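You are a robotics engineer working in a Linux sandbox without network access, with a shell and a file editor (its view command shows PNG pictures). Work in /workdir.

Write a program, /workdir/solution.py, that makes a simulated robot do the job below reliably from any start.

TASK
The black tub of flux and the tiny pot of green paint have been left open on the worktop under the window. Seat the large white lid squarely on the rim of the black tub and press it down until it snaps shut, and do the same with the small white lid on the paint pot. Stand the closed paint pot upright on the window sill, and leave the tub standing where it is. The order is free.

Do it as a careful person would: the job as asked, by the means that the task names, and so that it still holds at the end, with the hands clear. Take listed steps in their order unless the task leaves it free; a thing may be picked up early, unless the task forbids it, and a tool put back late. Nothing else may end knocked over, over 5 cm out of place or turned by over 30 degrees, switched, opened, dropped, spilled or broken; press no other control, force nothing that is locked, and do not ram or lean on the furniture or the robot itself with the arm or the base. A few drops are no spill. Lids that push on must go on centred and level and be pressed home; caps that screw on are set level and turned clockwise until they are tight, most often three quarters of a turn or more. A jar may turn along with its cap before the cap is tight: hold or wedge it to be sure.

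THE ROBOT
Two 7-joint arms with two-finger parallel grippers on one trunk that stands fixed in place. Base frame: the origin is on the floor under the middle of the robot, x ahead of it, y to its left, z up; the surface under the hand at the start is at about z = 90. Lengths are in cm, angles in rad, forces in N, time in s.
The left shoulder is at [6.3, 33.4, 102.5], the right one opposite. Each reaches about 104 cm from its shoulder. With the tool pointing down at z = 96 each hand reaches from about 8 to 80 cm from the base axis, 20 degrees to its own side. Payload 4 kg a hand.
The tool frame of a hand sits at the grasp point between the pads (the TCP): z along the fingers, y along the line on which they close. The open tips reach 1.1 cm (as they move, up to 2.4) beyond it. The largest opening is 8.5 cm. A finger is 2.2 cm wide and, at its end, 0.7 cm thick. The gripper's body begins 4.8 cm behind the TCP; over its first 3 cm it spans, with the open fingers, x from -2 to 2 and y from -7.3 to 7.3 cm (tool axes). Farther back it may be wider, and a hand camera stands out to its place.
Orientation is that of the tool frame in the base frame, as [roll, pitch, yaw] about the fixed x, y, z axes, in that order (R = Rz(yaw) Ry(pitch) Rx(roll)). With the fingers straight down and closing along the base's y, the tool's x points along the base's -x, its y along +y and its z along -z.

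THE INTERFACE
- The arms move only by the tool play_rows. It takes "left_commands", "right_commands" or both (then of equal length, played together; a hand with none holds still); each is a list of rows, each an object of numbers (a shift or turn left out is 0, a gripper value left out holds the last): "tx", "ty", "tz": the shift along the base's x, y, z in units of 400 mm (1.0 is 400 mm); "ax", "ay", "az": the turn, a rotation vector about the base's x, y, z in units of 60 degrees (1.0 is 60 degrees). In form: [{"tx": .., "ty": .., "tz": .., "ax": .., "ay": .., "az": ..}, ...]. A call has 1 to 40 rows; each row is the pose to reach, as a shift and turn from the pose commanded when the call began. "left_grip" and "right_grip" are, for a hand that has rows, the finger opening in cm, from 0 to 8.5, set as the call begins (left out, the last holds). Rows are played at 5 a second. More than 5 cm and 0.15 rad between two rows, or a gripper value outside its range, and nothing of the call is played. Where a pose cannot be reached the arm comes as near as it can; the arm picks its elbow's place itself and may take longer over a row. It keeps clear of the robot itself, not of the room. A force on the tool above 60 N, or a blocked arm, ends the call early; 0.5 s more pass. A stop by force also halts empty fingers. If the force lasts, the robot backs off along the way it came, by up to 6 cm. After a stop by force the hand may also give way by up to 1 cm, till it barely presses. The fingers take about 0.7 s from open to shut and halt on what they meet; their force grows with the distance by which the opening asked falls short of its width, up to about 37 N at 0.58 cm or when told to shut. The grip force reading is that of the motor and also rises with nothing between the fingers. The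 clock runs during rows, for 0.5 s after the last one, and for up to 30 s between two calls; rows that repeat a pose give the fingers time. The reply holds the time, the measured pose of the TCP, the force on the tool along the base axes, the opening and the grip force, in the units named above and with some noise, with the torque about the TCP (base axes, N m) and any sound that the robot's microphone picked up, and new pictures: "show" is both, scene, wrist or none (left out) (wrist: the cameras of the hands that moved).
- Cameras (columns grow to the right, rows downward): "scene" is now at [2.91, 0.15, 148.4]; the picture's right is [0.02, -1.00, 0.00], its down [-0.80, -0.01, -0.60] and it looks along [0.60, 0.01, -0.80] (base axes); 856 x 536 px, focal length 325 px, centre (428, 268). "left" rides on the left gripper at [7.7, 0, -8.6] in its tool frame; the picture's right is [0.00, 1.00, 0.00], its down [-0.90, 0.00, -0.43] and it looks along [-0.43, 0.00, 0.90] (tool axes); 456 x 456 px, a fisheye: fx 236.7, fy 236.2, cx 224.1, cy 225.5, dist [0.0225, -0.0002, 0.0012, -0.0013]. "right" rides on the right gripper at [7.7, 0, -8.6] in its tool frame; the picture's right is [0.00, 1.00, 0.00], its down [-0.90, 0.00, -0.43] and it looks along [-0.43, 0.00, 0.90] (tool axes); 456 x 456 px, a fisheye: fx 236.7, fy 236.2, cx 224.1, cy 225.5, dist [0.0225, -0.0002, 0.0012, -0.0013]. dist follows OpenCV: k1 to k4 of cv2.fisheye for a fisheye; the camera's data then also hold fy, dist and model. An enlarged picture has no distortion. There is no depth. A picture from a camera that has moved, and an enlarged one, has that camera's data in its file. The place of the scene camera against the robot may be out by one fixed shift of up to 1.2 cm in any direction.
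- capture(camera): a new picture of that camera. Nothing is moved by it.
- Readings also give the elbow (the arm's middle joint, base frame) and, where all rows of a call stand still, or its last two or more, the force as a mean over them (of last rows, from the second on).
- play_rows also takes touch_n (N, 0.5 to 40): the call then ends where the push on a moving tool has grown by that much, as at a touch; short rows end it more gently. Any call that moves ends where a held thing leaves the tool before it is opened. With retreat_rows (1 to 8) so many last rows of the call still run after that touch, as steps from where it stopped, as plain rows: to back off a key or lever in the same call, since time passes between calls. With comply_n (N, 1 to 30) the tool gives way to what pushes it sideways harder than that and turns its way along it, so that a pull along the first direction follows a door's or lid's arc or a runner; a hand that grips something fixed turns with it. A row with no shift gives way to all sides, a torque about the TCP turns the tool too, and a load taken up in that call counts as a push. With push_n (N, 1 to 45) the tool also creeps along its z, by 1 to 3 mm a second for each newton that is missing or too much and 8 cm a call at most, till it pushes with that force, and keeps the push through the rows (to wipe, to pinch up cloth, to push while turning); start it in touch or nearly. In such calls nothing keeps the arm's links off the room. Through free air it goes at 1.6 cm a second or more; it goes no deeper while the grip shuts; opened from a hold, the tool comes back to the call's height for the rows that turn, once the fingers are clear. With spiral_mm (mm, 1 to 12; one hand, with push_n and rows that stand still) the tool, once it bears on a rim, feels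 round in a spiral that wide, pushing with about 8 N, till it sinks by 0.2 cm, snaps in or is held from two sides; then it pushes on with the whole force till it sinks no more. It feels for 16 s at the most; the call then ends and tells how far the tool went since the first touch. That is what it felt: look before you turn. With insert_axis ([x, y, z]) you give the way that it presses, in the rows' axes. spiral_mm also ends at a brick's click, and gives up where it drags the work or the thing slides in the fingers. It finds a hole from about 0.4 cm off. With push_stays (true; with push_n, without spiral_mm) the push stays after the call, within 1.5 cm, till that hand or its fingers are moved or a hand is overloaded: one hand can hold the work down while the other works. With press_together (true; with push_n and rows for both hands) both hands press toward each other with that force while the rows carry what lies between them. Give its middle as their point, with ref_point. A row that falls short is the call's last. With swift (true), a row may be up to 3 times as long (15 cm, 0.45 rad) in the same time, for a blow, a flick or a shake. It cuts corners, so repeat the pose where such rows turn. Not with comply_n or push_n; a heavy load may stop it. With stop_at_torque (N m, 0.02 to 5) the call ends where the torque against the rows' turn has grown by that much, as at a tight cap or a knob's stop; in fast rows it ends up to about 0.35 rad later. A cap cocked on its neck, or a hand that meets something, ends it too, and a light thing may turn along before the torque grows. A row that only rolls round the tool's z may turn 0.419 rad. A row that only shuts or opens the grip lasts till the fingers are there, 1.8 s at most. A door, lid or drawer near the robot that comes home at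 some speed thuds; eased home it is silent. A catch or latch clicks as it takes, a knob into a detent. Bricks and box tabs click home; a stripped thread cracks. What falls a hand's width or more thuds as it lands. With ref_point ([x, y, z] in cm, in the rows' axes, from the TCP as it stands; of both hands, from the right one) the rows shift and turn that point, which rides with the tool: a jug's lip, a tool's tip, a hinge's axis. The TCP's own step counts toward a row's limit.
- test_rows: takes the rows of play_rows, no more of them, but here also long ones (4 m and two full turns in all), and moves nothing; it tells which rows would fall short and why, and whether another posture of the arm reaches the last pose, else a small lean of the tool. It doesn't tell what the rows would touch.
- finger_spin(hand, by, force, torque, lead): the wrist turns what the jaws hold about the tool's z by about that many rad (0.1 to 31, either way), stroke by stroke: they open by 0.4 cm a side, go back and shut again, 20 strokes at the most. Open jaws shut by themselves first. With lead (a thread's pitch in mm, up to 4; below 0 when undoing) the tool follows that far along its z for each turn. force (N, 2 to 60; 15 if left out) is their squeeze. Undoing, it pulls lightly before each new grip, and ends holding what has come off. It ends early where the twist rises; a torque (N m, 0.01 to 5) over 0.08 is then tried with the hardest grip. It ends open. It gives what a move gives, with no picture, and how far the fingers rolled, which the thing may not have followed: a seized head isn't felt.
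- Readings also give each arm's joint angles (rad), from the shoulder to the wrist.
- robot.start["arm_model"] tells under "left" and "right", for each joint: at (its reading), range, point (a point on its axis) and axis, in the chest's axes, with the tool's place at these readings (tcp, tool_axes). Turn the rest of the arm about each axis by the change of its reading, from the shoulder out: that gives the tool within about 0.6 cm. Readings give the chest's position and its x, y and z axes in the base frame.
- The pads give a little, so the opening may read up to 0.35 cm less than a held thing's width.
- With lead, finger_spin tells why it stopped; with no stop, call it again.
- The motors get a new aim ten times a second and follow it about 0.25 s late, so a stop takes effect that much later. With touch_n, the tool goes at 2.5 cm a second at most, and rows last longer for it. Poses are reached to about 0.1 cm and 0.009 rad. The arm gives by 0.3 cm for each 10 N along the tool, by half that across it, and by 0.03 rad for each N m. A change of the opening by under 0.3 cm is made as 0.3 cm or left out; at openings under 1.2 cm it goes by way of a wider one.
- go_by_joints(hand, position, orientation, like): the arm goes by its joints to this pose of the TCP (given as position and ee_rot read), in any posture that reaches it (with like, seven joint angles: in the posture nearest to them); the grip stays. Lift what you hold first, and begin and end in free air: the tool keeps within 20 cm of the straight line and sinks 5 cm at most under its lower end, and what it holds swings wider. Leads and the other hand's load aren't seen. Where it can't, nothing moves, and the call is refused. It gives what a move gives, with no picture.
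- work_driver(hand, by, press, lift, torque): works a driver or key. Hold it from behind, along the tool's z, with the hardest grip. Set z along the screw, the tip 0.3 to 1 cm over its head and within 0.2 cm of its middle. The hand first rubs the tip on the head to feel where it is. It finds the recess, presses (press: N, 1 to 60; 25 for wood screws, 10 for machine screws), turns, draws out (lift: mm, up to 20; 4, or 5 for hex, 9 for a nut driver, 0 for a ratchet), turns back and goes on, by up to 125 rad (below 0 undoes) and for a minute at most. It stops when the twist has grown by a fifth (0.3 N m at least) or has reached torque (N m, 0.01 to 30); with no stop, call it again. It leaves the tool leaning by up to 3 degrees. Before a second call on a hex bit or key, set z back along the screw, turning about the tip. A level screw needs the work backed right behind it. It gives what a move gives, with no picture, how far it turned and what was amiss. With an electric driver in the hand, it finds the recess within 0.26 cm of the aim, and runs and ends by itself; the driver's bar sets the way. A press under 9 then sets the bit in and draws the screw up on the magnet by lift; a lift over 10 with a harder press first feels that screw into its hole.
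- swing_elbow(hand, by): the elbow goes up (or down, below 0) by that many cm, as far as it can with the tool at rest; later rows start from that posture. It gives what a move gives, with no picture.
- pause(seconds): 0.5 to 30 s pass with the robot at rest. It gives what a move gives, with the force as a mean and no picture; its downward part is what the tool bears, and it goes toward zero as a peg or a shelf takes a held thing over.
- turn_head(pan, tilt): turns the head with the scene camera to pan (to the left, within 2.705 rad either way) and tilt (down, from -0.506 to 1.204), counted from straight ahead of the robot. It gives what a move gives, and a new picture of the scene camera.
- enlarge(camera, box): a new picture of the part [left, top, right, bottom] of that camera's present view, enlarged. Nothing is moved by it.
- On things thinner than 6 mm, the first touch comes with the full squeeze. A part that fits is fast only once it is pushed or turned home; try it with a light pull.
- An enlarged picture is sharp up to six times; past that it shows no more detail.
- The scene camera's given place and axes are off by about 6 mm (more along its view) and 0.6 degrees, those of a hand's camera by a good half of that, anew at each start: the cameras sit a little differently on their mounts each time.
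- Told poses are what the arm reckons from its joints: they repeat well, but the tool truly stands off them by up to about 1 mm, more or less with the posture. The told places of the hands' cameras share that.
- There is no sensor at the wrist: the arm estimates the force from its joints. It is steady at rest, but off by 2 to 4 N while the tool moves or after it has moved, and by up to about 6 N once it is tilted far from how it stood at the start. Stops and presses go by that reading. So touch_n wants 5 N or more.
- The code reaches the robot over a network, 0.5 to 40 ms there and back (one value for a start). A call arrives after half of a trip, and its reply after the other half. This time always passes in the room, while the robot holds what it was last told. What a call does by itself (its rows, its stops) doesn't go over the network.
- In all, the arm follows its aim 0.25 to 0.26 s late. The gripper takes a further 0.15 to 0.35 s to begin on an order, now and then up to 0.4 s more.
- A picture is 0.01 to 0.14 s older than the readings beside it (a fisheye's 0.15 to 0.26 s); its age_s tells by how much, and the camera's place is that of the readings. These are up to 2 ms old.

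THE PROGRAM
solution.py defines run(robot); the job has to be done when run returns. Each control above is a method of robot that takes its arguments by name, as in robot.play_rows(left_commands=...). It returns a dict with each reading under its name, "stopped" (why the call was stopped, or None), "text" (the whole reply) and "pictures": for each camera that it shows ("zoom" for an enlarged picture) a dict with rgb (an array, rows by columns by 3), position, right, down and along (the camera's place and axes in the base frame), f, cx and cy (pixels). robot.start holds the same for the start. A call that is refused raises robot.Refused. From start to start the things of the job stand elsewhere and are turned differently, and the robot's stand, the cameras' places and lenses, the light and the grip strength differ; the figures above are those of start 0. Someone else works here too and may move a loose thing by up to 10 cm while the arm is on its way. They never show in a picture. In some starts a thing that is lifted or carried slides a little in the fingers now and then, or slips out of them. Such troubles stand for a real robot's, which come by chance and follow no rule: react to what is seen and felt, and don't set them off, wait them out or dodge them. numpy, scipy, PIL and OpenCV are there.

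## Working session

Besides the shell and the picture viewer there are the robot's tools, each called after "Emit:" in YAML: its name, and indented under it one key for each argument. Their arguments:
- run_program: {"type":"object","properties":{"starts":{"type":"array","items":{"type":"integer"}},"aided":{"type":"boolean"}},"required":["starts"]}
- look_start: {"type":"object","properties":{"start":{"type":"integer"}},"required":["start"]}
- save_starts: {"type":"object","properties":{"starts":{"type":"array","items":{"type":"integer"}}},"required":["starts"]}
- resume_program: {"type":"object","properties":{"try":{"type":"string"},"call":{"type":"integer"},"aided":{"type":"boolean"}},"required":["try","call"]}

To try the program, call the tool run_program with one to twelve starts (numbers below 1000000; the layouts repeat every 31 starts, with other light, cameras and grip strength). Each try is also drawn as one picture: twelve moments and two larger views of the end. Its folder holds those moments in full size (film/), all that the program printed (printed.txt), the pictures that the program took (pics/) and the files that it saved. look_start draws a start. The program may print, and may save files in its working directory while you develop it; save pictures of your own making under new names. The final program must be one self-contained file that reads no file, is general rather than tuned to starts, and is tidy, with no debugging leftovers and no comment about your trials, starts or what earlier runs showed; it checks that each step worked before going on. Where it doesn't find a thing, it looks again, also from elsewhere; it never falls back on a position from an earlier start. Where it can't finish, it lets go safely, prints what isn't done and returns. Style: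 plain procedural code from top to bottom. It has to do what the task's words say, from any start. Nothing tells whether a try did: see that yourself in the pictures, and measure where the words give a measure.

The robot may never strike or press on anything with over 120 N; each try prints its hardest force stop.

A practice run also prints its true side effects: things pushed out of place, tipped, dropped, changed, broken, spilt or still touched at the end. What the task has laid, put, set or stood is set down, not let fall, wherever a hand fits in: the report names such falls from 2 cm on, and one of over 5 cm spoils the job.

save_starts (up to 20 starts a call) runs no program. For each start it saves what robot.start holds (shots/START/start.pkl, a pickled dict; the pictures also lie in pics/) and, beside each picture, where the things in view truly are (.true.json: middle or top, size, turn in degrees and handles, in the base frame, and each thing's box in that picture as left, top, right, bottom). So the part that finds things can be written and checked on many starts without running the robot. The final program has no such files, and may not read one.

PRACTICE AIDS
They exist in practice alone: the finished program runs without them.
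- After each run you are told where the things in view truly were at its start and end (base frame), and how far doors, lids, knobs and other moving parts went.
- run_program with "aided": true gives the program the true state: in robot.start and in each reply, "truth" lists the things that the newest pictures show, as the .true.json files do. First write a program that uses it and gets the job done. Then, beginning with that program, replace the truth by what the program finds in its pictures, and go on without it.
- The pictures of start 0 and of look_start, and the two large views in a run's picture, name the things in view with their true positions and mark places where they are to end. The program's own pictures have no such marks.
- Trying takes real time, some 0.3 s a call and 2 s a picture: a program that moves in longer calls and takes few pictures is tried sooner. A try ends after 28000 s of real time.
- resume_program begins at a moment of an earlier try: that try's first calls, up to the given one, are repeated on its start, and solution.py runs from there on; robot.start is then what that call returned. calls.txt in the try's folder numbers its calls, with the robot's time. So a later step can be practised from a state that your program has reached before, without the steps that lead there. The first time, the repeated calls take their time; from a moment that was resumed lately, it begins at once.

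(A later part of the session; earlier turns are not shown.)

```bash
cd /workdir; ls; wc -l dev/p*.py dev/tail.py dev/x_*.py; cat dev/build.sh; cat dev/p1_head.py dev/p2_motion.py
```

```text
__pycache__
dev
pics
runs
shots
solution.py
start0
   61 dev/p1_head.py
  255 dev/p2_motion.py
  101 dev/p3_aided.py
  317 dev/p3_vision.py
  431 dev/p4_task.py
   63 dev/plansim.py
   69 dev/tail.py
   14 dev/x_drag.py
   16 dev/x_ride.py
 1327 total
#!/bin/bash
cd /workdir
if [ "$1" = final ]; then cat dev/p1_head.py <(echo; echo) dev/p2_motion.py dev/p3_vision.py dev/p4_task.py | grep -v '# DEV$' > solution.py
else cat dev/p1_head.py <(echo; echo) dev/p2_motion.py dev/p3_vision.py dev/p4_task.py dev/tail.py "$@" > solution.py; fi
python3 -m py_compile solution.py && wc -l solution.py
"""Close the flux tub and the paint pot, and stand the pot on the window sill.

The head camera finds the things roughly and the right hand's camera measures their round
tops. The small lid and the pot are carried in the right hand's jaws. The large lid is wider
than the jaws open, so it is carried between the flat sides of both shut hands.

Lengths are in cm, angles in degrees and forces in N. A pose is [x, y, z, yaw, swing_x, swing_y]:
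fingers down with the camera toward yaw, then the tips swung out toward (x, y).
"""
import cv2
import numpy as np
from scipy.optimize import least_squares
from scipy.spatial.transform import Rotation

# The room and the things
WORKTOP_Z = 90.0
SILL_Z = 99.6
SILL_DEPTH = 12.8
RADIUS = {"tub": 5.15, "pot": 2.55, "large lid": 5.6, "small lid": 2.8}
HEIGHT = {"tub": 11.2, "pot": 5.2, "large lid": 1.2, "small lid": 1.2}
LID_OF = {"tub": "large lid", "pot": "small lid"}
JAR_OF = {lid: jar for jar, lid in LID_OF.items()}
SEATED_RISE = 0.4  # of a seated lid's top above the rim
SNAPPED_RISE = 0.3
CLOSED_POT_HEIGHT = HEIGHT["pot"] + SNAPPED_RISE

# How the things look
EDGE_RADIUS = {"tub": 4.97, "pot": 2.43, "large lid": 5.52, "small lid": 2.76}  # flux, paint, lids' tops
BRIGHT = np.float32([0.33, 0.33, 0.33])
YELLOW = np.float32([0.25, 0.25, -0.5])
GREEN = np.float32([-1.0, 2.0, -1.0])
TONE = {"tub": YELLOW, "pot": GREEN, "large lid": BRIGHT, "small lid": BRIGHT}
FAINT_EDGE = 0.005

# The robot
SIDE = {"left": 1, "right": -1}
SHOULDER = {"left": np.array([6.3, 33.4, 102.5]), "right": np.array([6.3, -33.4, 102.5])}
PARKED = {"left": np.array([46.0, 52.0, 114.0]), "right": np.array([46.0, -44.0, 114.0])}
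WRIST_TO_TCP = 31.0
WRIST_REACH = (29.0, 70.0)
CAMERA_IN_TOOL = np.array([7.7, 0.0, -8.6])
CAMERA_AXES = {"right": [0.0, 1.0, 0.0], "down": [-0.903, 0.0, -0.43], "along": [-0.43, 0.0, 0.903]}
FINGER_HALF_WIDTH = 1.1

# The ways of working
WIDE = 8.0  # the opening for looking and for going round the small lid
GRIP = 2 * RADIUS["small lid"] - 0.7
SPLAY = 6.0  # turns the two hands apart, so that their wrists stay clear of each other
SQUEEZE = 15.0
SQUEEZE_CREEP = 0.15  # the splayed hands squeeze the large lid forward by this much
PRESS_FORCES = (10, 13, 16, 19, 22, 25, 28, 32, 36, 40, 45)
TOO_AWKWARD = 100.0
TRIES = 10

UP = np.array([0.0, 0.0, 1.0])
DOWN = [0.0, 0.0, -1.0]
state = {}


class Trouble(Exception):
    """A step that did not work out."""
# ---------------------------------------------------------------- poses and moves

def heading(angle):
    return np.array([np.cos(np.radians(angle)), np.sin(np.radians(angle)), 0.0])


def apart(a, b):
    return float(np.hypot(a[0] - b[0], a[1] - b[1]))


def rotation(pose):
    swing = Rotation.from_rotvec([pose[5], -pose[4], 0.0], degrees=True)
    return swing * Rotation.from_euler("xz", [180.0, pose[3]], degrees=True)


def leaning(azimuth, tilt, roll=0.0):
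    """The angles of a hand whose tips lean toward azimuth, camera on top when roll is 0."""
    return np.r_[azimuth + roll, tilt * heading(azimuth)[:2]]


def pose_with(tool_point, place, angles):
    """The pose that brings a point of the tool frame to a place."""
    pose = np.r_[0.0, 0.0, 0.0, angles]
    pose[:3] = place - rotation(pose).apply(tool_point)
    return pose


def shifted(pose, shift):
    return np.r_[pose[:3] + shift, pose[3:]]


def tip_reach(opening):
    """How far the finger tips stand beyond the TCP at this opening."""
    return np.sqrt(5.75 ** 2 - (opening / 2 - 0.55) ** 2) - 3.3


def remember(reply):
    """Keep a reply's readings: both hands' poses, and the snaps heard so far."""
    state["reply"] = reply
    state["snaps"] += sum("snap" in line for line in reply["text"].splitlines() if line.startswith("heard"))
    for hand in SIDE:
        turn = Rotation.from_euler("xyz", reply[hand + "_ee_rot"])
        along = turn.apply(UP)
        lean = np.hypot(along[0], along[1])
        swing = along[:2] / max(lean, 1e-9) * np.degrees(np.arctan2(lean, -along[2]))
        upright = Rotation.from_rotvec([-swing[1], swing[0], 0.0], degrees=True) * turn
        camera_side = upright.apply([1.0, 0.0, 0.0])
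        yaw = np.degrees(np.arctan2(camera_side[1], camera_side[0]))
        yaw += 360.0 * round((state["yaw"][hand] - yaw) / 360.0)
        state["yaw"][hand] = yaw
        state[hand] = np.r_[reply[hand + "_position"], yaw, swing]
    return reply


def opening_of(hand):
    return state["reply"][hand + "_gripper_width"]


def force_on(hand):
    return np.array(state["reply"][hand + "_contact_force"])


def row(shift, turn=(0.0, 0.0, 0.0)):
    values = [v / 40.0 for v in shift] + [v / 60.0 for v in turn]
    return dict(zip(("tx", "ty", "tz", "ax", "ay", "az"), map(float, values)))


def ask(control, **arguments):
    try:
        return getattr(state["robot"], control)(**arguments)
    except state["robot"].Refused as refusal:
        raise Trouble(f"{control} was refused: {refusal}") from None


def play(rows, **options):
    commands = {hand + "_commands": its_rows for hand, its_rows in rows.items()}
    return remember(ask("play_rows", **commands, **options))


def move(goals, step=4.0, rest=0, **options):
    """Take the hands straight to their poses. True if nothing stopped them."""
    starts = {hand: state[hand].copy() for hand in goals}
    count = 1
    for hand, goal in goals.items():
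        way = goal - starts[hand]
        turn = abs(way[3]) + np.linalg.norm(way[4:])
        count = max(count, int(np.ceil(max(np.linalg.norm(way[:3]) / step, turn / 7.5))))
    for shares in np.array_split(np.arange(1, count + 1) / count, int(np.ceil(count / 22))):
        rows = {}
        for hand, goal in goals.items():
            poses = [starts[hand] + share * (goal - starts[hand]) for share in shares]
            back = rotation(state[hand]).inv()
            rows[hand] = [row(pose[:3] - state[hand][:3], (rotation(pose) * back).as_rotvec(degrees=True))
                          for pose in poses + poses[-1:] * rest]
        if play(rows, **options)["stopped"]:
            return False
    return True


def slide(shifts, step=2.0, rest=0, **options):
    """Shift the hands from where they are told to be, whatever load they bear."""
    count = max(1, int(np.ceil(max(np.linalg.norm(shift) for shift in shifts.values()) / step)))
    count = min(count, 40 - rest)
    shares = [(i + 1) / count for i in range(count)] + [1.0] * rest
    rows = {hand: [row(share * np.asarray(shift)) for share in shares] for hand, shift in shifts.items()}
    return not play(rows, **options)["stopped"]


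def set_grip(hand, opening):
    if abs(opening_of(hand) - opening) > 0.3:
        play({hand: [row(np.zeros(3))]}, **{hand + "_grip": float(opening)})


def is_at(hand, pose, within=0.6):
    turned = np.degrees((rotation(pose) * rotation(state[hand]).inv()).magnitude())
    return np.linalg.norm(state[hand][:3] - pose[:3]) < within and turned < 3.0


# ---------------------------------------------------------------- reach and room

def hand_balls(opening):
    """Balls [x, y, z, radius] in the tool frame that cover the hand, its camera and the wrist."""
    tip = tip_reach(opening)
    balls = [[0, 0, -8, 3.9], [0, 0, -12, 4.4], [0, 0, -18, 5], [0, 0, -25, 5], [0, 0, -31, 6],
             [7.7, 0, -10, 2.7], [6, 0, -16, 3.5], [-4.8, 0, -9.5, 2.4]]
    for side in (-1, 1):
        balls += [[0, side * 5.3, -7, 2.0], [0, side * (opening / 2 + 2.2), tip - 4.8, 1.7],
                  [0, side * (opening / 2 + 0.5), tip - 2.7, 1.2], [0, side * (opening / 2 + 0.3), tip - 1.1, 1.1]]
    return np.array(balls, float)


def room(pose, opening, ignore=(), load=None):
    """The least gap between the hand (with the ball round its load) and the things about it."""
    balls = hand_balls(opening)
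    if load is not None:
        balls = np.vstack([balls, load])
    x, y, z = (pose[:3] + rotation(pose).apply(balls[:, :3])).T
    gaps = [np.where(balls[:, 2] < -5, z - WORKTOP_Z, np.inf),
            np.hypot(np.maximum(state["sill"] - x, 0), np.maximum(z - SILL_Z, 0)),
            state["sill"] + SILL_DEPTH - x]
    for name, top in state["tops"].items():
        if name not in ignore:
            beside = np.maximum(np.hypot(x - top[0], y - top[1]) - RADIUS[name], 0)
            gaps.append(np.hypot(beside, np.maximum(z - top[2], 0)))
    return float((np.min(gaps, axis=0) - balls[:, 3]).min())


def shoulder_to_wrist(hand, pose):
    return pose[:3] - rotation(pose).apply(UP) * WRIST_TO_TCP - SHOULDER[hand]


def strain(hand, pose):
    """By how much the wrist lies outside the range in which the arm moves it well."""
    arm = shoulder_to_wrist(hand, pose)
    length = np.linalg.norm(arm)
    twist = abs(pose[3] - np.degrees(np.arctan2(arm[1], arm[0])))
    return max(length - WRIST_REACH[1], WRIST_REACH[0] - length, 14.0 - arm[0], (twist - 160.0) / 10, 0.0)


def bearing(hand, place):
    """The direction from the shoulder to a place."""
    return float(np.degrees(np.arctan2(place[1] - SHOULDER[hand][1], place[0] - SHOULDER[hand][0])))


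def awkwardness(hand, poses, opening, ignore=()):
    """Zero for poses that are in reach with room to spare, TOO_AWKWARD or more for ones that won't do."""
    tightest = min(room(pose, opening, ignore) for pose in poses)
    overreach = max(strain(hand, pose) for pose in poses)
    return 12 * max(2.5 - tightest, 0) + TOO_AWKWARD * (overreach + (tightest < 0.3))


def best_lean(hand, place, tilts, cost_of):
    """The azimuth and tilt for work at a place: little tilt, and along the arm if there is room."""
    natural = bearing(hand, place)
    choices = [(cost_of(leaning(natural + off, tilt)) + 0.15 * abs(off) + tilt - tilts[0], natural + off, tilt)
               for off in range(-100, 101, 10) for tilt in tilts]
    return min(choices)


def raised(hand, pose, lift):
    """The pose lifted, and drawn toward the shoulder if that takes it out of reach."""
    pose = shifted(pose, lift * UP)
    arm = shoulder_to_wrist(hand, pose)
    spare = np.sqrt(max((WRIST_REACH[1] + 1.5) ** 2 - arm[2] ** 2, 0)) / max(np.hypot(arm[0], arm[1]), 1e-6)
    return shifted(pose, min(spare - 1, 0) * np.r_[arm[:2], 0])


def clear_way(hand, goal, load, ignore):
    """The corners of a way to a pose: over things for an empty hand, low and round them with a load."""
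    start, opening = state[hand], opening_of(hand)
    wanted = min(2.0, *(room(end, opening, ignore, load) - 0.2 for end in (start, goal)))
    floor = max(start[2], goal[2]) if load is None else min(start[2], goal[2])
    aside = np.cross(UP, goal[:3] - start[:3]) / max(apart(start, goal), 1e-6)
    for lift in range(0, 31, 3):
        first, last = (raised(hand, end, floor + lift - end[2]) for end in (start, goal))
        for detour in (0, -6, 6, -12, 12):
            middle = shifted((first + last) / 2, detour * aside)
            if detour and (load is None or strain(hand, middle) > 0):
                continue
            corners = [start, first, middle, last, goal] if detour else [start, first, last, goal]
            poses = [pose for a, b in zip(corners, corners[1:]) for pose in np.linspace(a, b, 25)]
            if all(room(pose, opening, ignore, load) >= wanted for pose in poses):
                return corners[1:]
    raise Trouble(f"there is no clear way for the {hand} hand")


def approach(hand, goal, load=None, ignore=()):
    """Take a hand by a clear way toward a pose and bring it to rest. True if it got there."""
    *corners, _ = clear_way(hand, goal, load, ignore)
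    step = 4.0 if load is None else 2.5
    for corner in corners:
        if not is_at(hand, corner) and np.abs(corner - goal).max() > 0.5 and not move({hand: corner}, step):
            raise Trouble(f"the {hand} hand was stopped: {state['reply']['stopped']}")
    for _ in range(2):
        if not move({hand: goal}, step, rest=2):
            raise Trouble(f"the {hand} hand was stopped: {state['reply']['stopped']}")
        if is_at(hand, goal):
            return True
    return False


def travel(hand, goal, load=None, ignore=()):
    if not approach(hand, goal, load, ignore):
        raise Trouble(f"the {hand} hand did not get to where it was sent")


def parked_pose(hand):
    """High at the hand's own side, out of the head camera's view."""
    return np.r_[PARKED[hand], leaning(0.0, 15.0)]


def unfold(hand):
    """Bring a raised, empty hand to its parked pose, in the posture that reaches the whole worktop."""
    goal = parked_pose(hand)
    arm = shoulder_to_wrist(hand, goal)
    inward = float(-SIDE[hand] * np.arctan2(arm[1], arm[0]))
    reply = ask("go_by_joints", hand=hand, position=goal[:3].tolist(),
                orientation=rotation(goal).as_euler("xyz").tolist(),
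                like=[inward, 0.5, 0.0, 1.3, 0.0, 1.4, -inward])
    state["yaw"][hand] = goal[3]
    remember(reply)


def is_wound_up(hand):
    """Whether the shoulder has drifted out of the posture that unfold gives."""
    joints = state["reply"][hand + "_joint angles"]
    return joints[1] < -0.3 or abs(joints[2]) > 1.4


def park(hand):
    there = is_at(hand, parked_pose(hand)) or approach(hand, parked_pose(hand))
    if not there and state[hand][2] < PARKED[hand][2] - 3.0:
        raise Trouble(f"the {hand} hand cannot be raised")
    if not there or is_wound_up(hand):
        unfold(hand)
```

```bash
cd /workdir; cat dev/p3_vision.py
```

```text
# ---------------------------------------------------------------- reading pictures

def project(pic, points):
    """The columns and rows at which points of the base frame show in a picture."""
    rays = np.asarray(points, float) - pic["position"]
    x, y, z = rays @ pic["right"], rays @ pic["down"], rays @ pic["along"]
    if pic.get("model") == "fisheye":
        off_axis = np.hypot(x, y) + 1e-9
        angle = np.arctan2(off_axis, z)
        scale = angle * (1 + sum(k * angle ** (2 * i + 2) for i, k in enumerate(pic["dist"]))) / off_axis
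    else:
        scale = 1 / np.maximum(z, 1e-3)
    return pic["cx"] + pic["f"] * x * scale, pic["cy"] + pic.get("fy", pic["f"]) * y * scale


def shades(pic, points):
    """The logarithms of red, green and blue at a grid of points."""
    columns, rows = (values.astype(np.float32) for values in project(pic, points))
    rgb = blurred(pic["rgb"].astype(np.float32), 0.6)
    return np.log(cv2.remap(rgb, columns, rows, cv2.INTER_LINEAR, borderMode=cv2.BORDER_REPLICATE) + 10.0)


def blurred(values, by):
    return cv2.GaussianBlur(values, (0, 0), by)


def level_grid(centre, span_x, span_y, cell):
    x, y = np.mgrid[-span_x:span_x:cell, -span_y:span_y:cell]
    return np.dstack([x, y, np.zeros_like(x)]) + centre


def ring_scores(values, radius):
    """For each cell, the share of a circle of this many cells about it that sharp edges run along."""
    gx, gy = np.gradient(blurred(values, 0.7) - blurred(values, 2.0))
    xx, yy, xy = (blurred(product, 0.8) for product in (gx * gx, gy * gy, gx * gy))
    strength = xx + yy + FAINT_EDGE ** 2
    size = int(radius) + 3
    x, y = np.mgrid[-size:size + 1, -size:size + 1]
    ring = np.exp(-0.5 * ((np.hypot(x, y) - radius) / 0.7) ** 2)
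    ring, twice = ring / ring.sum(), 2 * np.arctan2(y, x)
    return (cv2.filter2D((xx - yy) / strength, -1, ring * np.cos(twice))
            + cv2.filter2D(2 * xy / strength, -1, ring * np.sin(twice)))


def likeness(pic, name, grid, cell):
    """For each cell, from 0 to 1, how well the colours there suit the thing's top."""
    colours = shades(pic, grid)
    grey = np.median(colours, axis=(0, 1))
    yellow, green = (blurred((colours - grey) @ tone, 0.35 * RADIUS[name] / cell) for tone in (YELLOW, GREEN))
    if name == "tub":  # glare can bleach the flux, but not the black wall under it
        toward = (pic["position"] - grid) * (1 - UP)
        wall = grid - 7.0 * UP + 4.5 * toward / (np.linalg.norm(toward, axis=-1, keepdims=True) + 1e-9)
        suits = np.maximum(yellow / 0.2, blurred((grey - shades(pic, wall)) @ BRIGHT, 1.0 / cell) / 0.7)
    elif name == "pot":
        suits = (green - 1.5 * np.abs(yellow) - 0.03) / 0.07
    else:
        suits = (0.14 - np.maximum(green, yellow)) / 0.05
    return np.clip(suits, 0, 1)


def spot(pic, name, centre, span_x, span_y, cell, taken=()):
    """The score and place of the best match for a top, on a level patch of a wide picture."""
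    margin = RADIUS[name] + 1
    grid = level_grid(centre, span_x + margin, span_y + margin, cell)
    scores = ring_scores(shades(pic, grid) @ BRIGHT, RADIUS[name] / cell) * likeness(pic, name, grid, cell)
    scores[(np.abs(grid - centre)[..., :2] > [span_x, span_y]).any(axis=-1)] = 0
    if centre[2] < SILL_Z + HEIGHT["pot"]:
        scores[grid[..., 0] > state["sill"] + 3] = 0
    for top in taken:
        behind = pic["position"] + (top - pic["position"]) * (centre - pic["position"])[2] / (top - pic["position"])[2]
        scores[np.linalg.norm(grid - behind, axis=-1) < 2.5] = 0
    at = np.unravel_index(scores.argmax(), scores.shape)
    return float(scores[at]), grid[at]


def match_edge(pic, name, near, span):
    """The score, place and radius of the best circle for a top's edge, about a place in an enlarged picture."""
    cell = 0.05
    grid = level_grid(near, span + 1.2 * RADIUS[name], span + 1.2 * RADIUS[name], cell)
    tone = shades(pic, grid) @ TONE[name]
    radii = np.arange(0.91, 1.09, 0.04 / EDGE_RADIUS[name]) * EDGE_RADIUS[name]
    scores = np.array([ring_scores(tone, radius / cell) for radius in radii])
    scores[:, np.linalg.norm(grid - near, axis=-1) > span] = 0
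    at = np.unravel_index(scores.argmax(), scores.shape)
    return float(scores[at]), grid[at[1:]], radii[at[0]]


def fit_circle(pic, name, top, radius):
    """The exact centre and radius of the level edge that was matched at this place."""
    outward = np.array([heading(angle) for angle in range(0, 360, 2)])
    offsets = np.arange(-0.4, 0.4, 0.01)
    skirt_shows = (outward @ (pic["position"] - top) > radius) & (name in JAR_OF)
    circle = np.r_[top[:2], radius]
    for window in (0.15, 0.08, 0.08):
        points = np.r_[circle[:2], top[2]] + (circle[2] + offsets)[None, :, None] * outward[:, None]
        tone = shades(pic, points) @ TONE[name]
        sharp, soft = (cv2.GaussianBlur(tone, (0, 0), sigmaX=blur, sigmaY=1.0) for blur in (2.0, 10.0))
        fall = np.gradient(soft - sharp, axis=1)
        edge = (np.abs(fall) if name in JAR_OF else np.maximum(fall, 0)) * np.exp(-0.5 * (offsets / window) ** 2)
        found = points[np.arange(len(outward)), edge.argmax(axis=1), :2]
        weight = np.minimum(edge.max(axis=1) / (np.percentile(edge.max(axis=1), 80) + 1e-9), 1.0)

        def misses(guess):
            off_circle = np.linalg.norm(found - guess[:2], axis=1) - guess[2]
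            return np.r_[(weight * off_circle)[~skirt_shows], np.full(4, guess[2] - radius)]

        circle = least_squares(misses, circle, loss="cauchy", f_scale=0.03).x
    return np.r_[circle[:2], top[2]], circle[2]


def sill_edge(pic, centre, span_x, span_y):
    """The x at which the bright band of the sill begins, or None if there is none about this place."""
    cell = 0.2
    grid = level_grid(centre + [SILL_DEPTH / 2, 0, 0], span_x + SILL_DEPTH / 2 + 1, span_y, cell)
    x = grid[:, 0, 0]
    profile = np.median(shades(pic, grid) @ BRIGHT, axis=1)

    def at(offset):
        return np.interp(x + offset, x, profile)

    back = np.min([at(SILL_DEPTH + slack) for slack in (-0.6, 0.0, 0.6, 1.2)], axis=0)
    band = np.min([at(offset) for offset in (0.5, 3.0, 6.0, 9.0)], axis=0)
    scores = np.where(np.abs(x - centre[0]) <= span_x, np.minimum(band - at(-0.5), 0.8 * (band - back) + 0.2), 0)
    return float(x[scores.argmax()]) if scores.max() > 0.12 else None


def sill_clutter(pic, middle, span):
    """The y of each strip across the sill on which something shows."""
    grid = level_grid(np.array([state["sill"] + 5.5, middle, SILL_Z]), 4.0, span, 0.2)
    colours = shades(pic, grid)
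    contrast = np.abs(blurred(colours, 1.0) - blurred(colours, 6.0)).max(axis=(0, 2))
    return grid[0, contrast > 0.12, 1]


# ---------------------------------------------------------------- looking

def on_true_mount(pic, pose, mount):
    """The right hand's picture, with its camera put right for how it sits on its mount."""
    turn = rotation(pose)
    swing = turn * Rotation.from_rotvec(mount[3:], degrees=True) * turn.inv()
    axes = {axis: swing.apply(pic[axis]) for axis in CAMERA_AXES}
    return dict(pic, position=pic["position"] + turn.apply(mount[:3]), **axes)


def close_up(near, radius):
    """An enlarged picture of a level disc, from where the right hand is."""
    turn = rotation(state["right"])
    camera = dict(state["robot"].start["pictures"]["right"], position=state["right"][:3] + turn.apply(CAMERA_IN_TOOL),
                  **{axis: turn.apply(way) for axis, way in CAMERA_AXES.items()})
    pixels = np.array(project(camera, [near + radius * heading(angle) for angle in range(0, 360, 15)]))
    size = camera["rgb"].shape[0]
    half = min(np.ptp(pixels, axis=1).max(), size) / 2
    middle = np.clip((pixels.min(axis=1) + pixels.max(axis=1)) / 2, half, size - half)
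    box = [int(value) for value in np.r_[middle - half, middle + half]]
    return ask("enlarge", camera="right", box=box)["pictures"]["zoom"]


def measure(name, near, span=1.5, least=0.55, held=False):
    """The middle of a top that lies near this place, or None if less than that share of its edge shows.

    The height of a held top is told from its size; any other keeps the height of the place.
    """
    pic = on_true_mount(close_up(near, RADIUS[name] + span + 0.3), state["right"], state["mount"])
    score, top, radius = match_edge(pic, name, near, span)
    if score < least:
        return None
    top, radius = fit_circle(pic, name, top, radius)
    return pic["position"] + (top - pic["position"]) * EDGE_RADIUS[name] / radius if held else top


def view_from_above(place):
    """A wide picture of a place, taken with the fingers higher than anything on the worktop."""
    target = CAMERA_IN_TOOL + max(WORKTOP_Z + 25.5 - place[2], 19.0) * np.array(CAMERA_AXES["along"])

    def cost_of(angles):
        return awkwardness("right", [pose_with(target, place, angles)], WIDE)

    cost, azimuth, tilt = best_lean("right", place, range(25, 66, 5), cost_of)
    if cost >= 1.4 * TOO_AWKWARD:
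        return None
    if is_wound_up("right"):
        park("right")
    set_grip("right", WIDE)
    travel("right", pose_with(target, place, leaning(azimuth, tilt)))
    return on_true_mount(ask("capture", camera="right")["pictures"]["right"], state["right"], state["mount"])


def view_from_head(tilt=0.78):
    for hand in SIDE:
        park(hand)
    return remember(ask("turn_head", pan=0.0, tilt=tilt))["pictures"]["scene"]


def levels_of(name):
    """The heights at which a thing's top can be over the worktop."""
    alone = [WORKTOP_Z + HEIGHT[name]]
    return alone + [WORKTOP_Z + HEIGHT[JAR_OF[name]] + SEATED_RISE] if name in JAR_OF else alone


def spot_on_worktop(pic, name, taken=()):
    """Where a thing seems to be in a picture of the head camera, or None."""
    score, top = spot(pic, name, np.array([60.0, -5.0, levels_of(name)[0]]), 34.0, 55.0, 0.2, taken)
    return top if score > 0.35 else None


def survey():
    """Find the sill and what lies on it, and note roughly where the four things are."""
    for tilt in (0.78, 0.6, 0.95):
        pic = view_from_head(tilt)
        state["sill"] = sill_edge(pic, np.array([82.0, -5.0, SILL_Z]), 16.0, 22.0) or np.inf
        if state["sill"] < np.inf:
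            break
    else:
        raise Trouble("the window sill was not found")
    state["clutter"] = sill_clutter(pic, -10.0, 45.0)
    for name in RADIUS:
        top = spot_on_worktop(pic, name, list(state["tops"].values()))
        if top is not None:
            state["tops"][name] = top


def look_for(name, near):
    """Measure a thing from straight above, if it shows anywhere about this place."""
    for _ in range(3):
        pic = view_from_above(near)
        if pic is None:
            return None
        levels = [near[2]] + [level for level in levels_of(name) if abs(level - near[2]) > 1.5]
        score, top = max((spot(pic, name, np.r_[near[:2], level], 15.0, 15.0, 0.1) for level in levels),
                         key=lambda match: match[0])
        if score < 0.58:
            return None
        if np.linalg.norm(top - near) < 2.5:
            return measure(name, top, span=1.0)
        near = top
    return None


def places_to_look(name):
    """Where the thing was last seen, then where the head sees it, then all over the worktop."""
    if name in state["tops"]:
        yield state["tops"][name]
    top = spot_on_worktop(view_from_head(), name)
    if top is not None:
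        yield top
    for y in (-40.0, -18.0, 4.0, 26.0):
        for x in (42.0, state["sill"] - 14.0):
            yield np.array([x, y, levels_of(name)[0]])


def find(name):
    for near in places_to_look(name):
        top = look_for(name, near)
        if top is not None:
            state["tops"][name] = top
            return top
    raise Trouble(f"the {name} was not found")


def calibrate():
    """Work out how the right camera sits on its mount, from several views of the small lid."""
    for jar in LID_OF:
        find(jar)
    top = find("small lid")
    natural = bearing("right", top)
    views = []
    for turn, tilt, height in ((0, 25, 24), (70, 8, 24), (-90, 8, 24), (0, 42, 24), (0, 25, 15)):
        pose = pose_with(CAMERA_IN_TOOL, top + height * UP, leaning(natural + turn, tilt))
        if awkwardness("right", [pose], WIDE) < 10:
            travel("right", pose)
            pic = close_up(top, RADIUS["small lid"] + 1.8)
            score, *circle = match_edge(pic, "small lid", top, 1.5)
            if score < 0.55:
                raise Trouble("the small lid is no longer where it was")
            views.append((pic, state["right"], fit_circle(pic, "small lid", *circle)[0]))

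    def misses(guess):
        """How far the mount is from its place and each view from the lid, in likely errors."""
        parts = [guess[:3] / 0.35, guess[3:6] / 0.25]
        for pic, pose, seen in views:
            expected = project(on_true_mount(pic, pose, guess[:6]), np.r_[guess[6:], top[2]])
            pixel = np.linalg.norm(seen - pic["position"]) / pic["f"]
            parts.append(np.subtract(project(pic, seen), expected) * pixel / 0.035)
        return np.concatenate(parts)

    fit = least_squares(misses, np.r_[np.zeros(6), top[:2]])
    if len(views) < 3 or np.abs(fit.fun).max() > 4:
        raise Trouble("the views of the small lid do not agree")
    state["mount"] = fit.x[:6]
    return True


def free_spot_on_sill():
    """A place on the sill that is clear of other things, in easy reach and not behind the tub."""
    def gap(y):
        return np.abs(state["clutter"] - y).min(initial=50.0)

    def cost(y):
        place = np.array([state["sill"] + 5.0, y])
        return (3 * max(11 - gap(y), 0) + 4 * max(19 - apart(place, state["tops"]["tub"]), 0)
                + 0.6 * apart(place, SHOULDER["right"]) + 0.3 * apart(place, state["tops"]["pot"]))

    choices = np.arange(-42.0, 20.0)
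    for _ in range(4):
        y = min(choices, key=lambda y: cost(y) + 100 * (gap(y) < 7))
        choices = choices[np.abs(choices - y) > 1.5]
        front = np.array([state["sill"], y, SILL_Z])
        pic = view_from_above(front)
        edge = None if pic is None else sill_edge(pic, front, 5.5, 6.0)
        if edge is not None:
            state["sill"] = edge
            state["clutter"] = np.r_[state["clutter"][np.abs(state["clutter"] - y) > 12], sill_clutter(pic, y, 12.0)]
            if gap(y) >= 6.5:
                return np.array([edge + 5.2, y])
    raise Trouble("no free place was found on the sill")
```

```bash
cd /workdir; cat dev/p4_task.py
```

```text
# ---------------------------------------------------------------- in the right hand's jaws

def lowest_corner(opening):
    """The middle of the finger tips' lower edge, for a hand that leans camera on top."""
    return np.array([-FINGER_HALF_WIDTH, 0.0, tip_reach(opening)])


def lid_hold(top, angles):
    """The pose in which the pads hold the small lid by its skirt and reach no lower than that."""
    corner = top - 0.7 * heading(angles[0]) - (HEIGHT["small lid"] - 0.15) * UP
    return pose_with(lowest_corner(2 * RADIUS["small lid"]), corner, angles)


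def pot_hold(top, angles):
    """The pose in which the pads hold the closed pot round its lid."""
    return np.r_[top - 1.2 * UP, angles]


def plan_holds(hold_at, ends, tilts):
    """The cost, and the hand's angles at each end (top, things to ignore), of a carry that keeps its load level."""
    def best(top, ignore, tilt):
        def cost_of(angles):
            hold = hold_at(top, angles)
            return awkwardness("right", [hold, shifted(hold, 3 * UP)], WIDE, ignore)
        return best_lean("right", top, [tilt], cost_of)

    def cost_of_plan(plan):
        costs = [cost for cost, _, _ in plan]
        return sum(costs) + plan[0][2] if max(costs) < TOO_AWKWARD else np.inf

    plan = min(([best(top, ignore, tilt) for top, ignore in ends] for tilt in tilts), key=cost_of_plan)
    return cost_of_plan(plan), *(leaning(azimuth, tilt) for _, azimuth, tilt in plan)


def is_holding():
    return abs(opening_of("right") - 2 * RADIUS["small lid"]) < 0.4


def take(hold_at, angles, names):
    """Grip the small lid, alone or on its pot. Gives the place of its top in the tool frame."""
    top = state["tops"]["small lid"]
    set_grip("right", WIDE)
    travel("right", shifted(hold_at(top, angles), 3.5 * UP), ignore=names)
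    seen = measure("small lid", top)
    if seen is None or apart(seen, top) > 0.6:
        raise Trouble("the small lid is no longer where it was")
    if not move({"right": hold_at(seen, angles)}, step=0.5, touch_n=8):
        slide({"right": 4 * UP})
        raise Trouble("the fingers met something beside the small lid")
    set_grip("right", GRIP)
    if not is_holding():
        let_go()
        raise Trouble("the fingers did not close on the small lid")
    return rotation(state["right"]).inv().apply(seen - state["right"][:3])


def held_top(in_hand):
    """Where the top of the held small lid is now, for it may have slid in the fingers."""
    expected = state["right"][:3] + rotation(state["right"]).apply(in_hand)
    seen = measure("small lid", expected, held=True) if is_holding() else None
    if seen is None:
        raise Trouble("the small lid is not in the fingers as it was taken")
    return seen


def lower_until_touch(gap):
    """Lower what is held by up to a little more than this gap. True if it came to rest on something."""
    return not slide({"right": -(gap + 1.2) * UP}, step=0.25, touch_n=6) and is_holding()


def let_go():
    """Open the fingers and draw the hand up and back."""
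    set_grip("right", WIDE)
    slide({"right": 2.5 * UP - 2.5 * rotation(state["right"]).apply(UP)})


def put_back(hold, load, names, in_hand):
    """After a trouble, set what is still held down where it was taken, or note where it fell."""
    try:
        if is_holding():
            travel("right", shifted(hold, 2.5 * UP), load, names)
    finally:
        if is_holding():
            lower_until_touch(state["right"][2] - WORKTOP_Z)
        below = state["right"][:3] + rotation(state["right"]).apply(in_hand)
        if "pot" in names:
            state["tops"]["pot"] = np.r_[below[:2], WORKTOP_Z + HEIGHT["pot"]]
        state["tops"]["small lid"] = resting_top("small lid", below)
        let_go()


def plan_small_lid(lid):
    """The cost of carrying the small lid from this place to the pot, and the hand's angles at both ends."""
    ends = [(lid, taken_with("pot")), (state["tops"]["pot"] + SEATED_RISE * UP, ("small lid", "pot"))]
    return plan_holds(lid_hold, ends, range(15, 51, 5))


def put_on_small_lid(taking, putting):
    pot, own = state["tops"]["pot"], taken_with("pot")
    in_hand = take(lid_hold, taking, own)
    hold, load = state["right"].copy(), np.r_[in_hand, RADIUS["small lid"]]
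    try:
        slide({"right": 2.5 * UP}, step=1.0)
        travel("right", pose_with(in_hand, pot - 6.0 * heading(putting[0]) + 3.0 * UP, putting), load, own)
        seen = measure("pot", pot, span=3.0)
        if seen is None:
            raise Trouble("the pot is no longer where it was")
        state["tops"]["pot"] = seen
        seat = seen + SEATED_RISE * UP
        slide({"right": seat + 2.0 * UP - held_top(in_hand)}, rest=2)
        for _ in range(3):
            top = held_top(in_hand)
            if apart(top, seat) < 0.06:
                break
            slide({"right": (seat - top) * (1 - UP)}, rest=2)
        if not lower_until_touch(top[2] - seat[2]):
            raise Trouble("the small lid did not come to rest on the pot")
    except Trouble:
        put_back(hold, load, ("small lid",), in_hand)
        raise
    state["tops"]["small lid"] = seat
    let_go()


def carry_pot(goal, tilts):
    """Stand the closed pot with its top at a place. False if no hold suits both ends of the way."""
    both = ("small lid", "pot")
    cost, taking, putting = plan_holds(pot_hold, [(state["tops"]["small lid"], both), (goal, both)], tilts)
    if cost == np.inf:
        return False
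    in_hand = take(pot_hold, taking, both)
    hold = state["right"].copy()
    load = np.r_[in_hand - rotation(hold).inv().apply(CLOSED_POT_HEIGHT / 2 * UP), 3.5]
    try:
        slide({"right": 2.5 * UP}, step=1.0)
        before = np.r_[min(goal[0], state["sill"] - 6.0), goal[1], goal[2] + 2.5]
        travel("right", pose_with(in_hand, before, putting), load, both)
        slide({"right": goal + 2.5 * UP - held_top(in_hand)}, rest=2)
        if not lower_until_touch(held_top(in_hand)[2] - goal[2]):
            raise Trouble("the pot did not come to rest")
    except Trouble:
        put_back(hold, load, both, in_hand)
        raise
    state["tops"].update({"small lid": goal, "pot": goal - SNAPPED_RISE * UP})
    let_go()
    return True


def roomy_spot_on_worktop():
    """The place in front of the sill, on the right hand's side, that is farthest from the other things."""
    others = [state["tops"][name] for name in ("tub", "large lid") if name in state["tops"]]
    return max(([state["sill"] - 15.0, y] for y in range(-36, -5, 3)),
               key=lambda place: min(apart(place, other) for other in others))


def stand_pot_on_sill():
    """Carry the pot to the sill, by way of a roomier place if need be. True once it is seen to stand there."""
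    goal = np.r_[free_spot_on_sill(), SILL_Z + CLOSED_POT_HEIGHT]
    state["tops"]["pot"] = find("small lid") - SNAPPED_RISE * UP
    if not (carry_pot(goal, range(25, 61, 5))
            or carry_pot(np.r_[roomy_spot_on_worktop(), WORKTOP_Z + CLOSED_POT_HEIGHT], range(5, 61, 5))):
        raise Trouble("there is no room for the right hand at the pot")
    top = find("small lid")
    return top[2] > SILL_Z and top[0] > state["sill"] + RADIUS["pot"]


# ---------------------------------------------------------------- between both hands

def pinch_pose(hand, top, azimuth, tilt, gap, back=0.0):
    """The pose in which the flat side of a shut hand stands this far off the large lid's skirt."""
    own = azimuth - SIDE[hand] * SPLAY
    corner = np.array([-FINGER_HALF_WIDTH, SIDE[hand] * -0.7, tip_reach(0.0) + back])
    place = (top + (RADIUS["large lid"] + gap) * heading(own + SIDE[hand] * 90)
             - max(0.7 * np.cos(np.radians(tilt)) - 0.4, 0) * heading(own) - (HEIGHT["large lid"] - 0.18) * UP)
    return pose_with(corner, place, leaning(own, tilt, SIDE[hand] * 90))


def beside_seat(seat, azimuth):
    """Where the carried large lid leaves the right camera a free view of the tub."""
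    return seat + 4.0 * UP + 7.0 * heading(azimuth + 90) - 2.0 * heading(azimuth)


def plan_large_lid(lid):
    """The cost of carrying the large lid from this place to the tub, and the azimuth and tilt of the pinch."""
    seat = state["tops"]["tub"] + SEATED_RISE * UP
    choices = []
    for azimuth in range(-50, 51, 10):
        for tilt in range(20, 56, 5):
            costs = []
            for hand in SIDE:
                taking = [pinch_pose(hand, top, azimuth, tilt, 1.2, back)
                          for top, back in ((lid, 7.0), (lid, 0.0), (np.r_[lid[:2], seat[2] + 4], 0.0))]
                putting = [pinch_pose(hand, top, azimuth, tilt, 0.0) for top in (beside_seat(seat, azimuth), seat + 4 * UP)]
                costs += [awkwardness(hand, taking, 0.0, taken_with("tub")),
                          awkwardness(hand, putting, 0.0, ("large lid", "tub"))]
            cost = sum(costs) + 0.4 * abs(azimuth) + tilt if max(costs) < TOO_AWKWARD else np.inf
            choices.append((cost, azimuth, tilt))
    return min(choices)


def between_hands():
    return (state["left"][:3] + state["right"][:3]) / 2


def spread(pinch, by, rest=0):
    slide({hand: SIDE[hand] * by * pinch["across"] for hand in SIDE}, step=0.5, rest=rest)


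def squeeze(pinch):
    """Close in until both hands press on the large lid. False if it is not between them."""
    for _ in range(12):
        slack = (state["left"][:3] - state["right"][:3]) @ pinch["across"] - pinch["width"]
        missing = SQUEEZE - (force_on("left") - force_on("right")) @ pinch["across"] / 2
        if missing < 3.0 or slack < -0.7:
            break
        spread(pinch, -min(0.02 * missing, 0.2), rest=2)
    return missing < 3.0 and abs(slack) < 0.7


def reach_round_large_lid(lid, azimuth, tilt):
    """Bring the hands to either side of the large lid. Gives the figures of that pinch."""
    def poses(gap, back=0.0):
        return {hand: pinch_pose(hand, lid, azimuth, tilt, gap, back) for hand in SIDE}

    for hand in ("right", "left"):
        set_grip(hand, 0.0)
        travel(hand, poses(1.2, 7.0)[hand])
    seen = measure("large lid", lid, least=0.22)
    if seen is None or apart(seen, lid) > 1.0:
        raise Trouble("the large lid is no longer where it was")
    if not move(poses(1.2), step=0.5, touch_n=8):
        move(poses(1.2, 7.0))
        raise Trouble("the fingers met something beside the large lid")
    closed = poses(0.0)
    move(closed, step=0.4, rest=2)
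    across = heading(azimuth + 90)
    return {"across": across, "width": (closed["left"] - closed["right"])[:3] @ across,
            "top": lid - (closed["left"] + closed["right"])[:3] / 2}


def carry(pinch, top, step=2.0):
    """Bring the pinched lid's top to a place, in legs after each of which the squeeze is checked."""
    legs = int(np.ceil(np.linalg.norm(top - pinch["top"] - between_hands()) / 14.0))
    for to_go in range(max(legs, 1), 0, -1):
        shift = (top - pinch["top"] - between_hands()) / to_go
        if not (slide({hand: shift for hand in SIDE}, step, rest=2) and squeeze(pinch)):
            raise Trouble("the large lid is no longer between the hands")


def put_on_large_lid(azimuth, tilt):
    lid, seat = state["tops"]["large lid"], state["tops"]["tub"] + SEATED_RISE * UP
    pinch = reach_round_large_lid(lid, azimuth, tilt)
    overhead = np.r_[lid[:2], seat[2] + 4.0]
    try:
        if not squeeze(pinch):
            raise Trouble("the hands did not close on the large lid")
        off = lid + SQUEEZE_CREEP * heading(azimuth) - pinch["top"] - between_hands()
        pinch["top"] += off - pinch["across"] * (off @ pinch["across"])
        carry(pinch, lid + 1.5 * UP, step=0.5)
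        carry(pinch, overhead)
        carry(pinch, beside_seat(seat, azimuth))
        tub = measure("tub", state["tops"]["tub"], span=3.0, least=0.4)
        if tub is None:
            raise Trouble("the tub is no longer where it was")
        if apart(tub, seat) < 0.3 and not lies_on("tub"):
            tub = (tub + state["tops"]["tub"]) / 2
        state["tops"]["tub"], seat = tub, tub + SEATED_RISE * UP
        carry(pinch, seat + 4.0 * UP)
        carry(pinch, seat + 1.4 * UP, step=1.0)
        carry(pinch, seat + 1.4 * UP)
        carry(pinch, seat - 0.1 * UP, step=0.25)
    except Trouble:
        if squeeze(pinch):
            slide({hand: overhead - pinch["top"] - between_hands() for hand in SIDE})
            slide({hand: (lid[2] - overhead[2]) * UP for hand in SIDE}, step=0.5, touch_n=8)
        raise
    finally:
        state["tops"]["large lid"] = resting_top("large lid", between_hands() + pinch["top"])
        spread(pinch, 2.0)
        slide({hand: 4.0 * UP - 3.0 * heading(azimuth) for hand in SIDE})
        park("left")


# ---------------------------------------------------------------- under a finger tip

def touch_middle(lid, places):
    """Set the tip of a shut hand that reaches all these places on a lid. Gives that hand."""
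    top, edge = state["tops"][lid], lowest_corner(0.0)

    def plan_for(hand):
        def cost_of(angles):
            poses = [pose_with(edge, place + lift * UP, angles) for place in places for lift in (0, 2.5)]
            return awkwardness(hand, poses, 0.0, taken_with(JAR_OF[lid]))
        return best_lean(hand, top, range(5, 51, 5), cost_of) + (hand,)

    cost, azimuth, tilt, hand = min(plan_for(hand) for hand in (SIDE if lid == "large lid" else ["right"]))
    if cost >= TOO_AWKWARD:
        raise Trouble(f"there is no room for a hand over the {lid}")
    if hand == "left":
        park("right")
    set_grip(hand, 0.0)
    travel(hand, pose_with(edge, top + 2.5 * UP, leaning(azimuth, tilt)))
    if slide({hand: -3.2 * UP}, step=0.3, touch_n=6):
        raise Trouble(f"the {lid} is no longer where it was")
    note("touch", lid, hand, azimuth, tilt)  # DEV
    return hand


def tip_of(hand):
    return state[hand][:3] + rotation(state[hand]).apply(lowest_corner(0.0))


def press_home(jar):
    """Feel whether the lid is seated, and if so press its middle harder and harder until it snaps."""
    lid, snaps, force = LID_OF[jar], state["snaps"], 0
    highest = state["tops"][jar][2] + SEATED_RISE + 0.22
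    hand = touch_middle(lid, [state["tops"][lid]])
    if tip_of(hand)[2] > highest:
        wiggle(hand)  # DEV
    height = tip_of(hand)[2]
    if height < highest:
        for force in PRESS_FORCES:
            if state["snaps"] > snaps or play({hand: [row(np.zeros(3))] * 6}, push_n=force, insert_axis=DOWN)["stopped"]:
                break
    else:
        state["tops"][lid] = np.r_[state["tops"][lid][:2], height]
    note("press", lid, hand, 0, np.hypot(*state[hand][4:]).round(), True, height, force, state["snaps"] > snaps)  # DEV
    slide({hand: (3.0 + force / 10) * UP}, step=0.6)
    park("left")


def make_room(lid, cost_at):
    """Slide a lid over the worktop, clear of the other things, to a place from which it can be carried."""
    top = state["tops"][lid]

    def is_clear(goal):
        return 36.0 < goal[0] < state["sill"] - RADIUS[lid] - 2.0 and all(
            apart(place, other) > min(apart(top, other), RADIUS[lid] + RADIUS[name] + 1.0) - 0.01
            for name, other in state["tops"].items() if name != lid for place in np.linspace(top, goal, 11))

    goals = [top + distance * heading(angle) for distance in (6.0, 12.0) for angle in range(0, 360, 45)]
    costs = [cost_at(goal) + apart(goal, top) if is_clear(goal) else np.inf for goal in goals]
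    if lies_on(JAR_OF[lid]) or min(costs) == np.inf:
        raise Trouble(f"there is no room to take the {lid}")
    goal = goals[int(np.argmin(costs))]
    hand = touch_middle(lid, [top, goal])
    slide({hand: goal - top}, step=0.5, push_n=6, insert_axis=DOWN)
    state["tops"][lid] = goal
    slide({hand: 4.0 * UP}, step=0.6)
    park("left")


# ---------------------------------------------------------------- the job

def lies_on(jar):
    return state["tops"][LID_OF[jar]][2] > WORKTOP_Z + HEIGHT[jar]


def taken_with(jar):
    """The things that a hand may come close to when it goes for this jar's lid."""
    return (LID_OF[jar], jar) if lies_on(jar) else (LID_OF[jar],)


def resting_top(lid, place):
    """Where a lid's top comes to lie when it is let go at this place."""
    alone, on_jar = levels_of(lid)
    jar = JAR_OF[lid]
    return np.r_[place[:2], on_jar if apart(place, state["tops"][jar]) < RADIUS[jar] else alone]


def close(jar, snaps):
    """Press a lid home if it is seated, or else put it on. True once a snap beyond these was heard."""
    lid = LID_OF[jar]
    top = find(lid)
    if not lies_on(jar):
        find(jar)
    elif state["snaps"] == snaps:
        if jar not in state["tops"] or apart(top, state["tops"][jar]) > 1.5:
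            state["tops"][jar] = np.r_[top[:2], WORKTOP_Z + HEIGHT[jar]]
        press_home(jar)
    if state["snaps"] > snaps:
        return True
    plan, put_on = (plan_large_lid, put_on_large_lid) if jar == "tub" else (plan_small_lid, put_on_small_lid)
    cost, *hold = plan(state["tops"][lid])
    note("plan", lid, cost, hold)  # DEV
    if cost < np.inf:
        put_on(*hold)
    else:
        make_room(lid, lambda place: plan(place)[0])
    return False


def draw_back():
    for hand in SIDE:
        if not is_at(hand, parked_pose(hand)):
            slide({hand: 3.0 * UP - 2.0 * rotation(state[hand]).apply(UP)})
    park("left")


def persist(step, *arguments):
    """Repeat a step until it tells that it is done. False if it never does."""
    for _ in range(TRIES):
        try:
            if step(*arguments):
                return True
        except Trouble as trouble:
            print(f"Trying again: {trouble}.")
            draw_back()
    return False


def run(robot):
    state.clear()
    state.update(robot=robot, snaps=0, yaw={"left": 0.0, "right": 0.0}, tops={}, sill=np.inf, mount=np.zeros(6))
    remember(robot.start)
    done = {"close the paint pot": False, "stand the pot on the sill": False, "close the flux tub": False}
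    try:
        for hand in SIDE:
            unfold(hand)
        survey()
        persist(calibrate)
        done["close the paint pot"] = persist(close, "pot", state["snaps"])
        done["stand the pot on the sill"] = done["close the paint pot"] and persist(stand_pot_on_sill)
        done["close the flux tub"] = persist(close, "tub", state["snaps"])
        park("right")
    except Trouble as trouble:
        print(f"Stopped: {trouble}.")
    for step, is_done in done.items():
        print("Done:" if is_done else "NOT done:", step)
```

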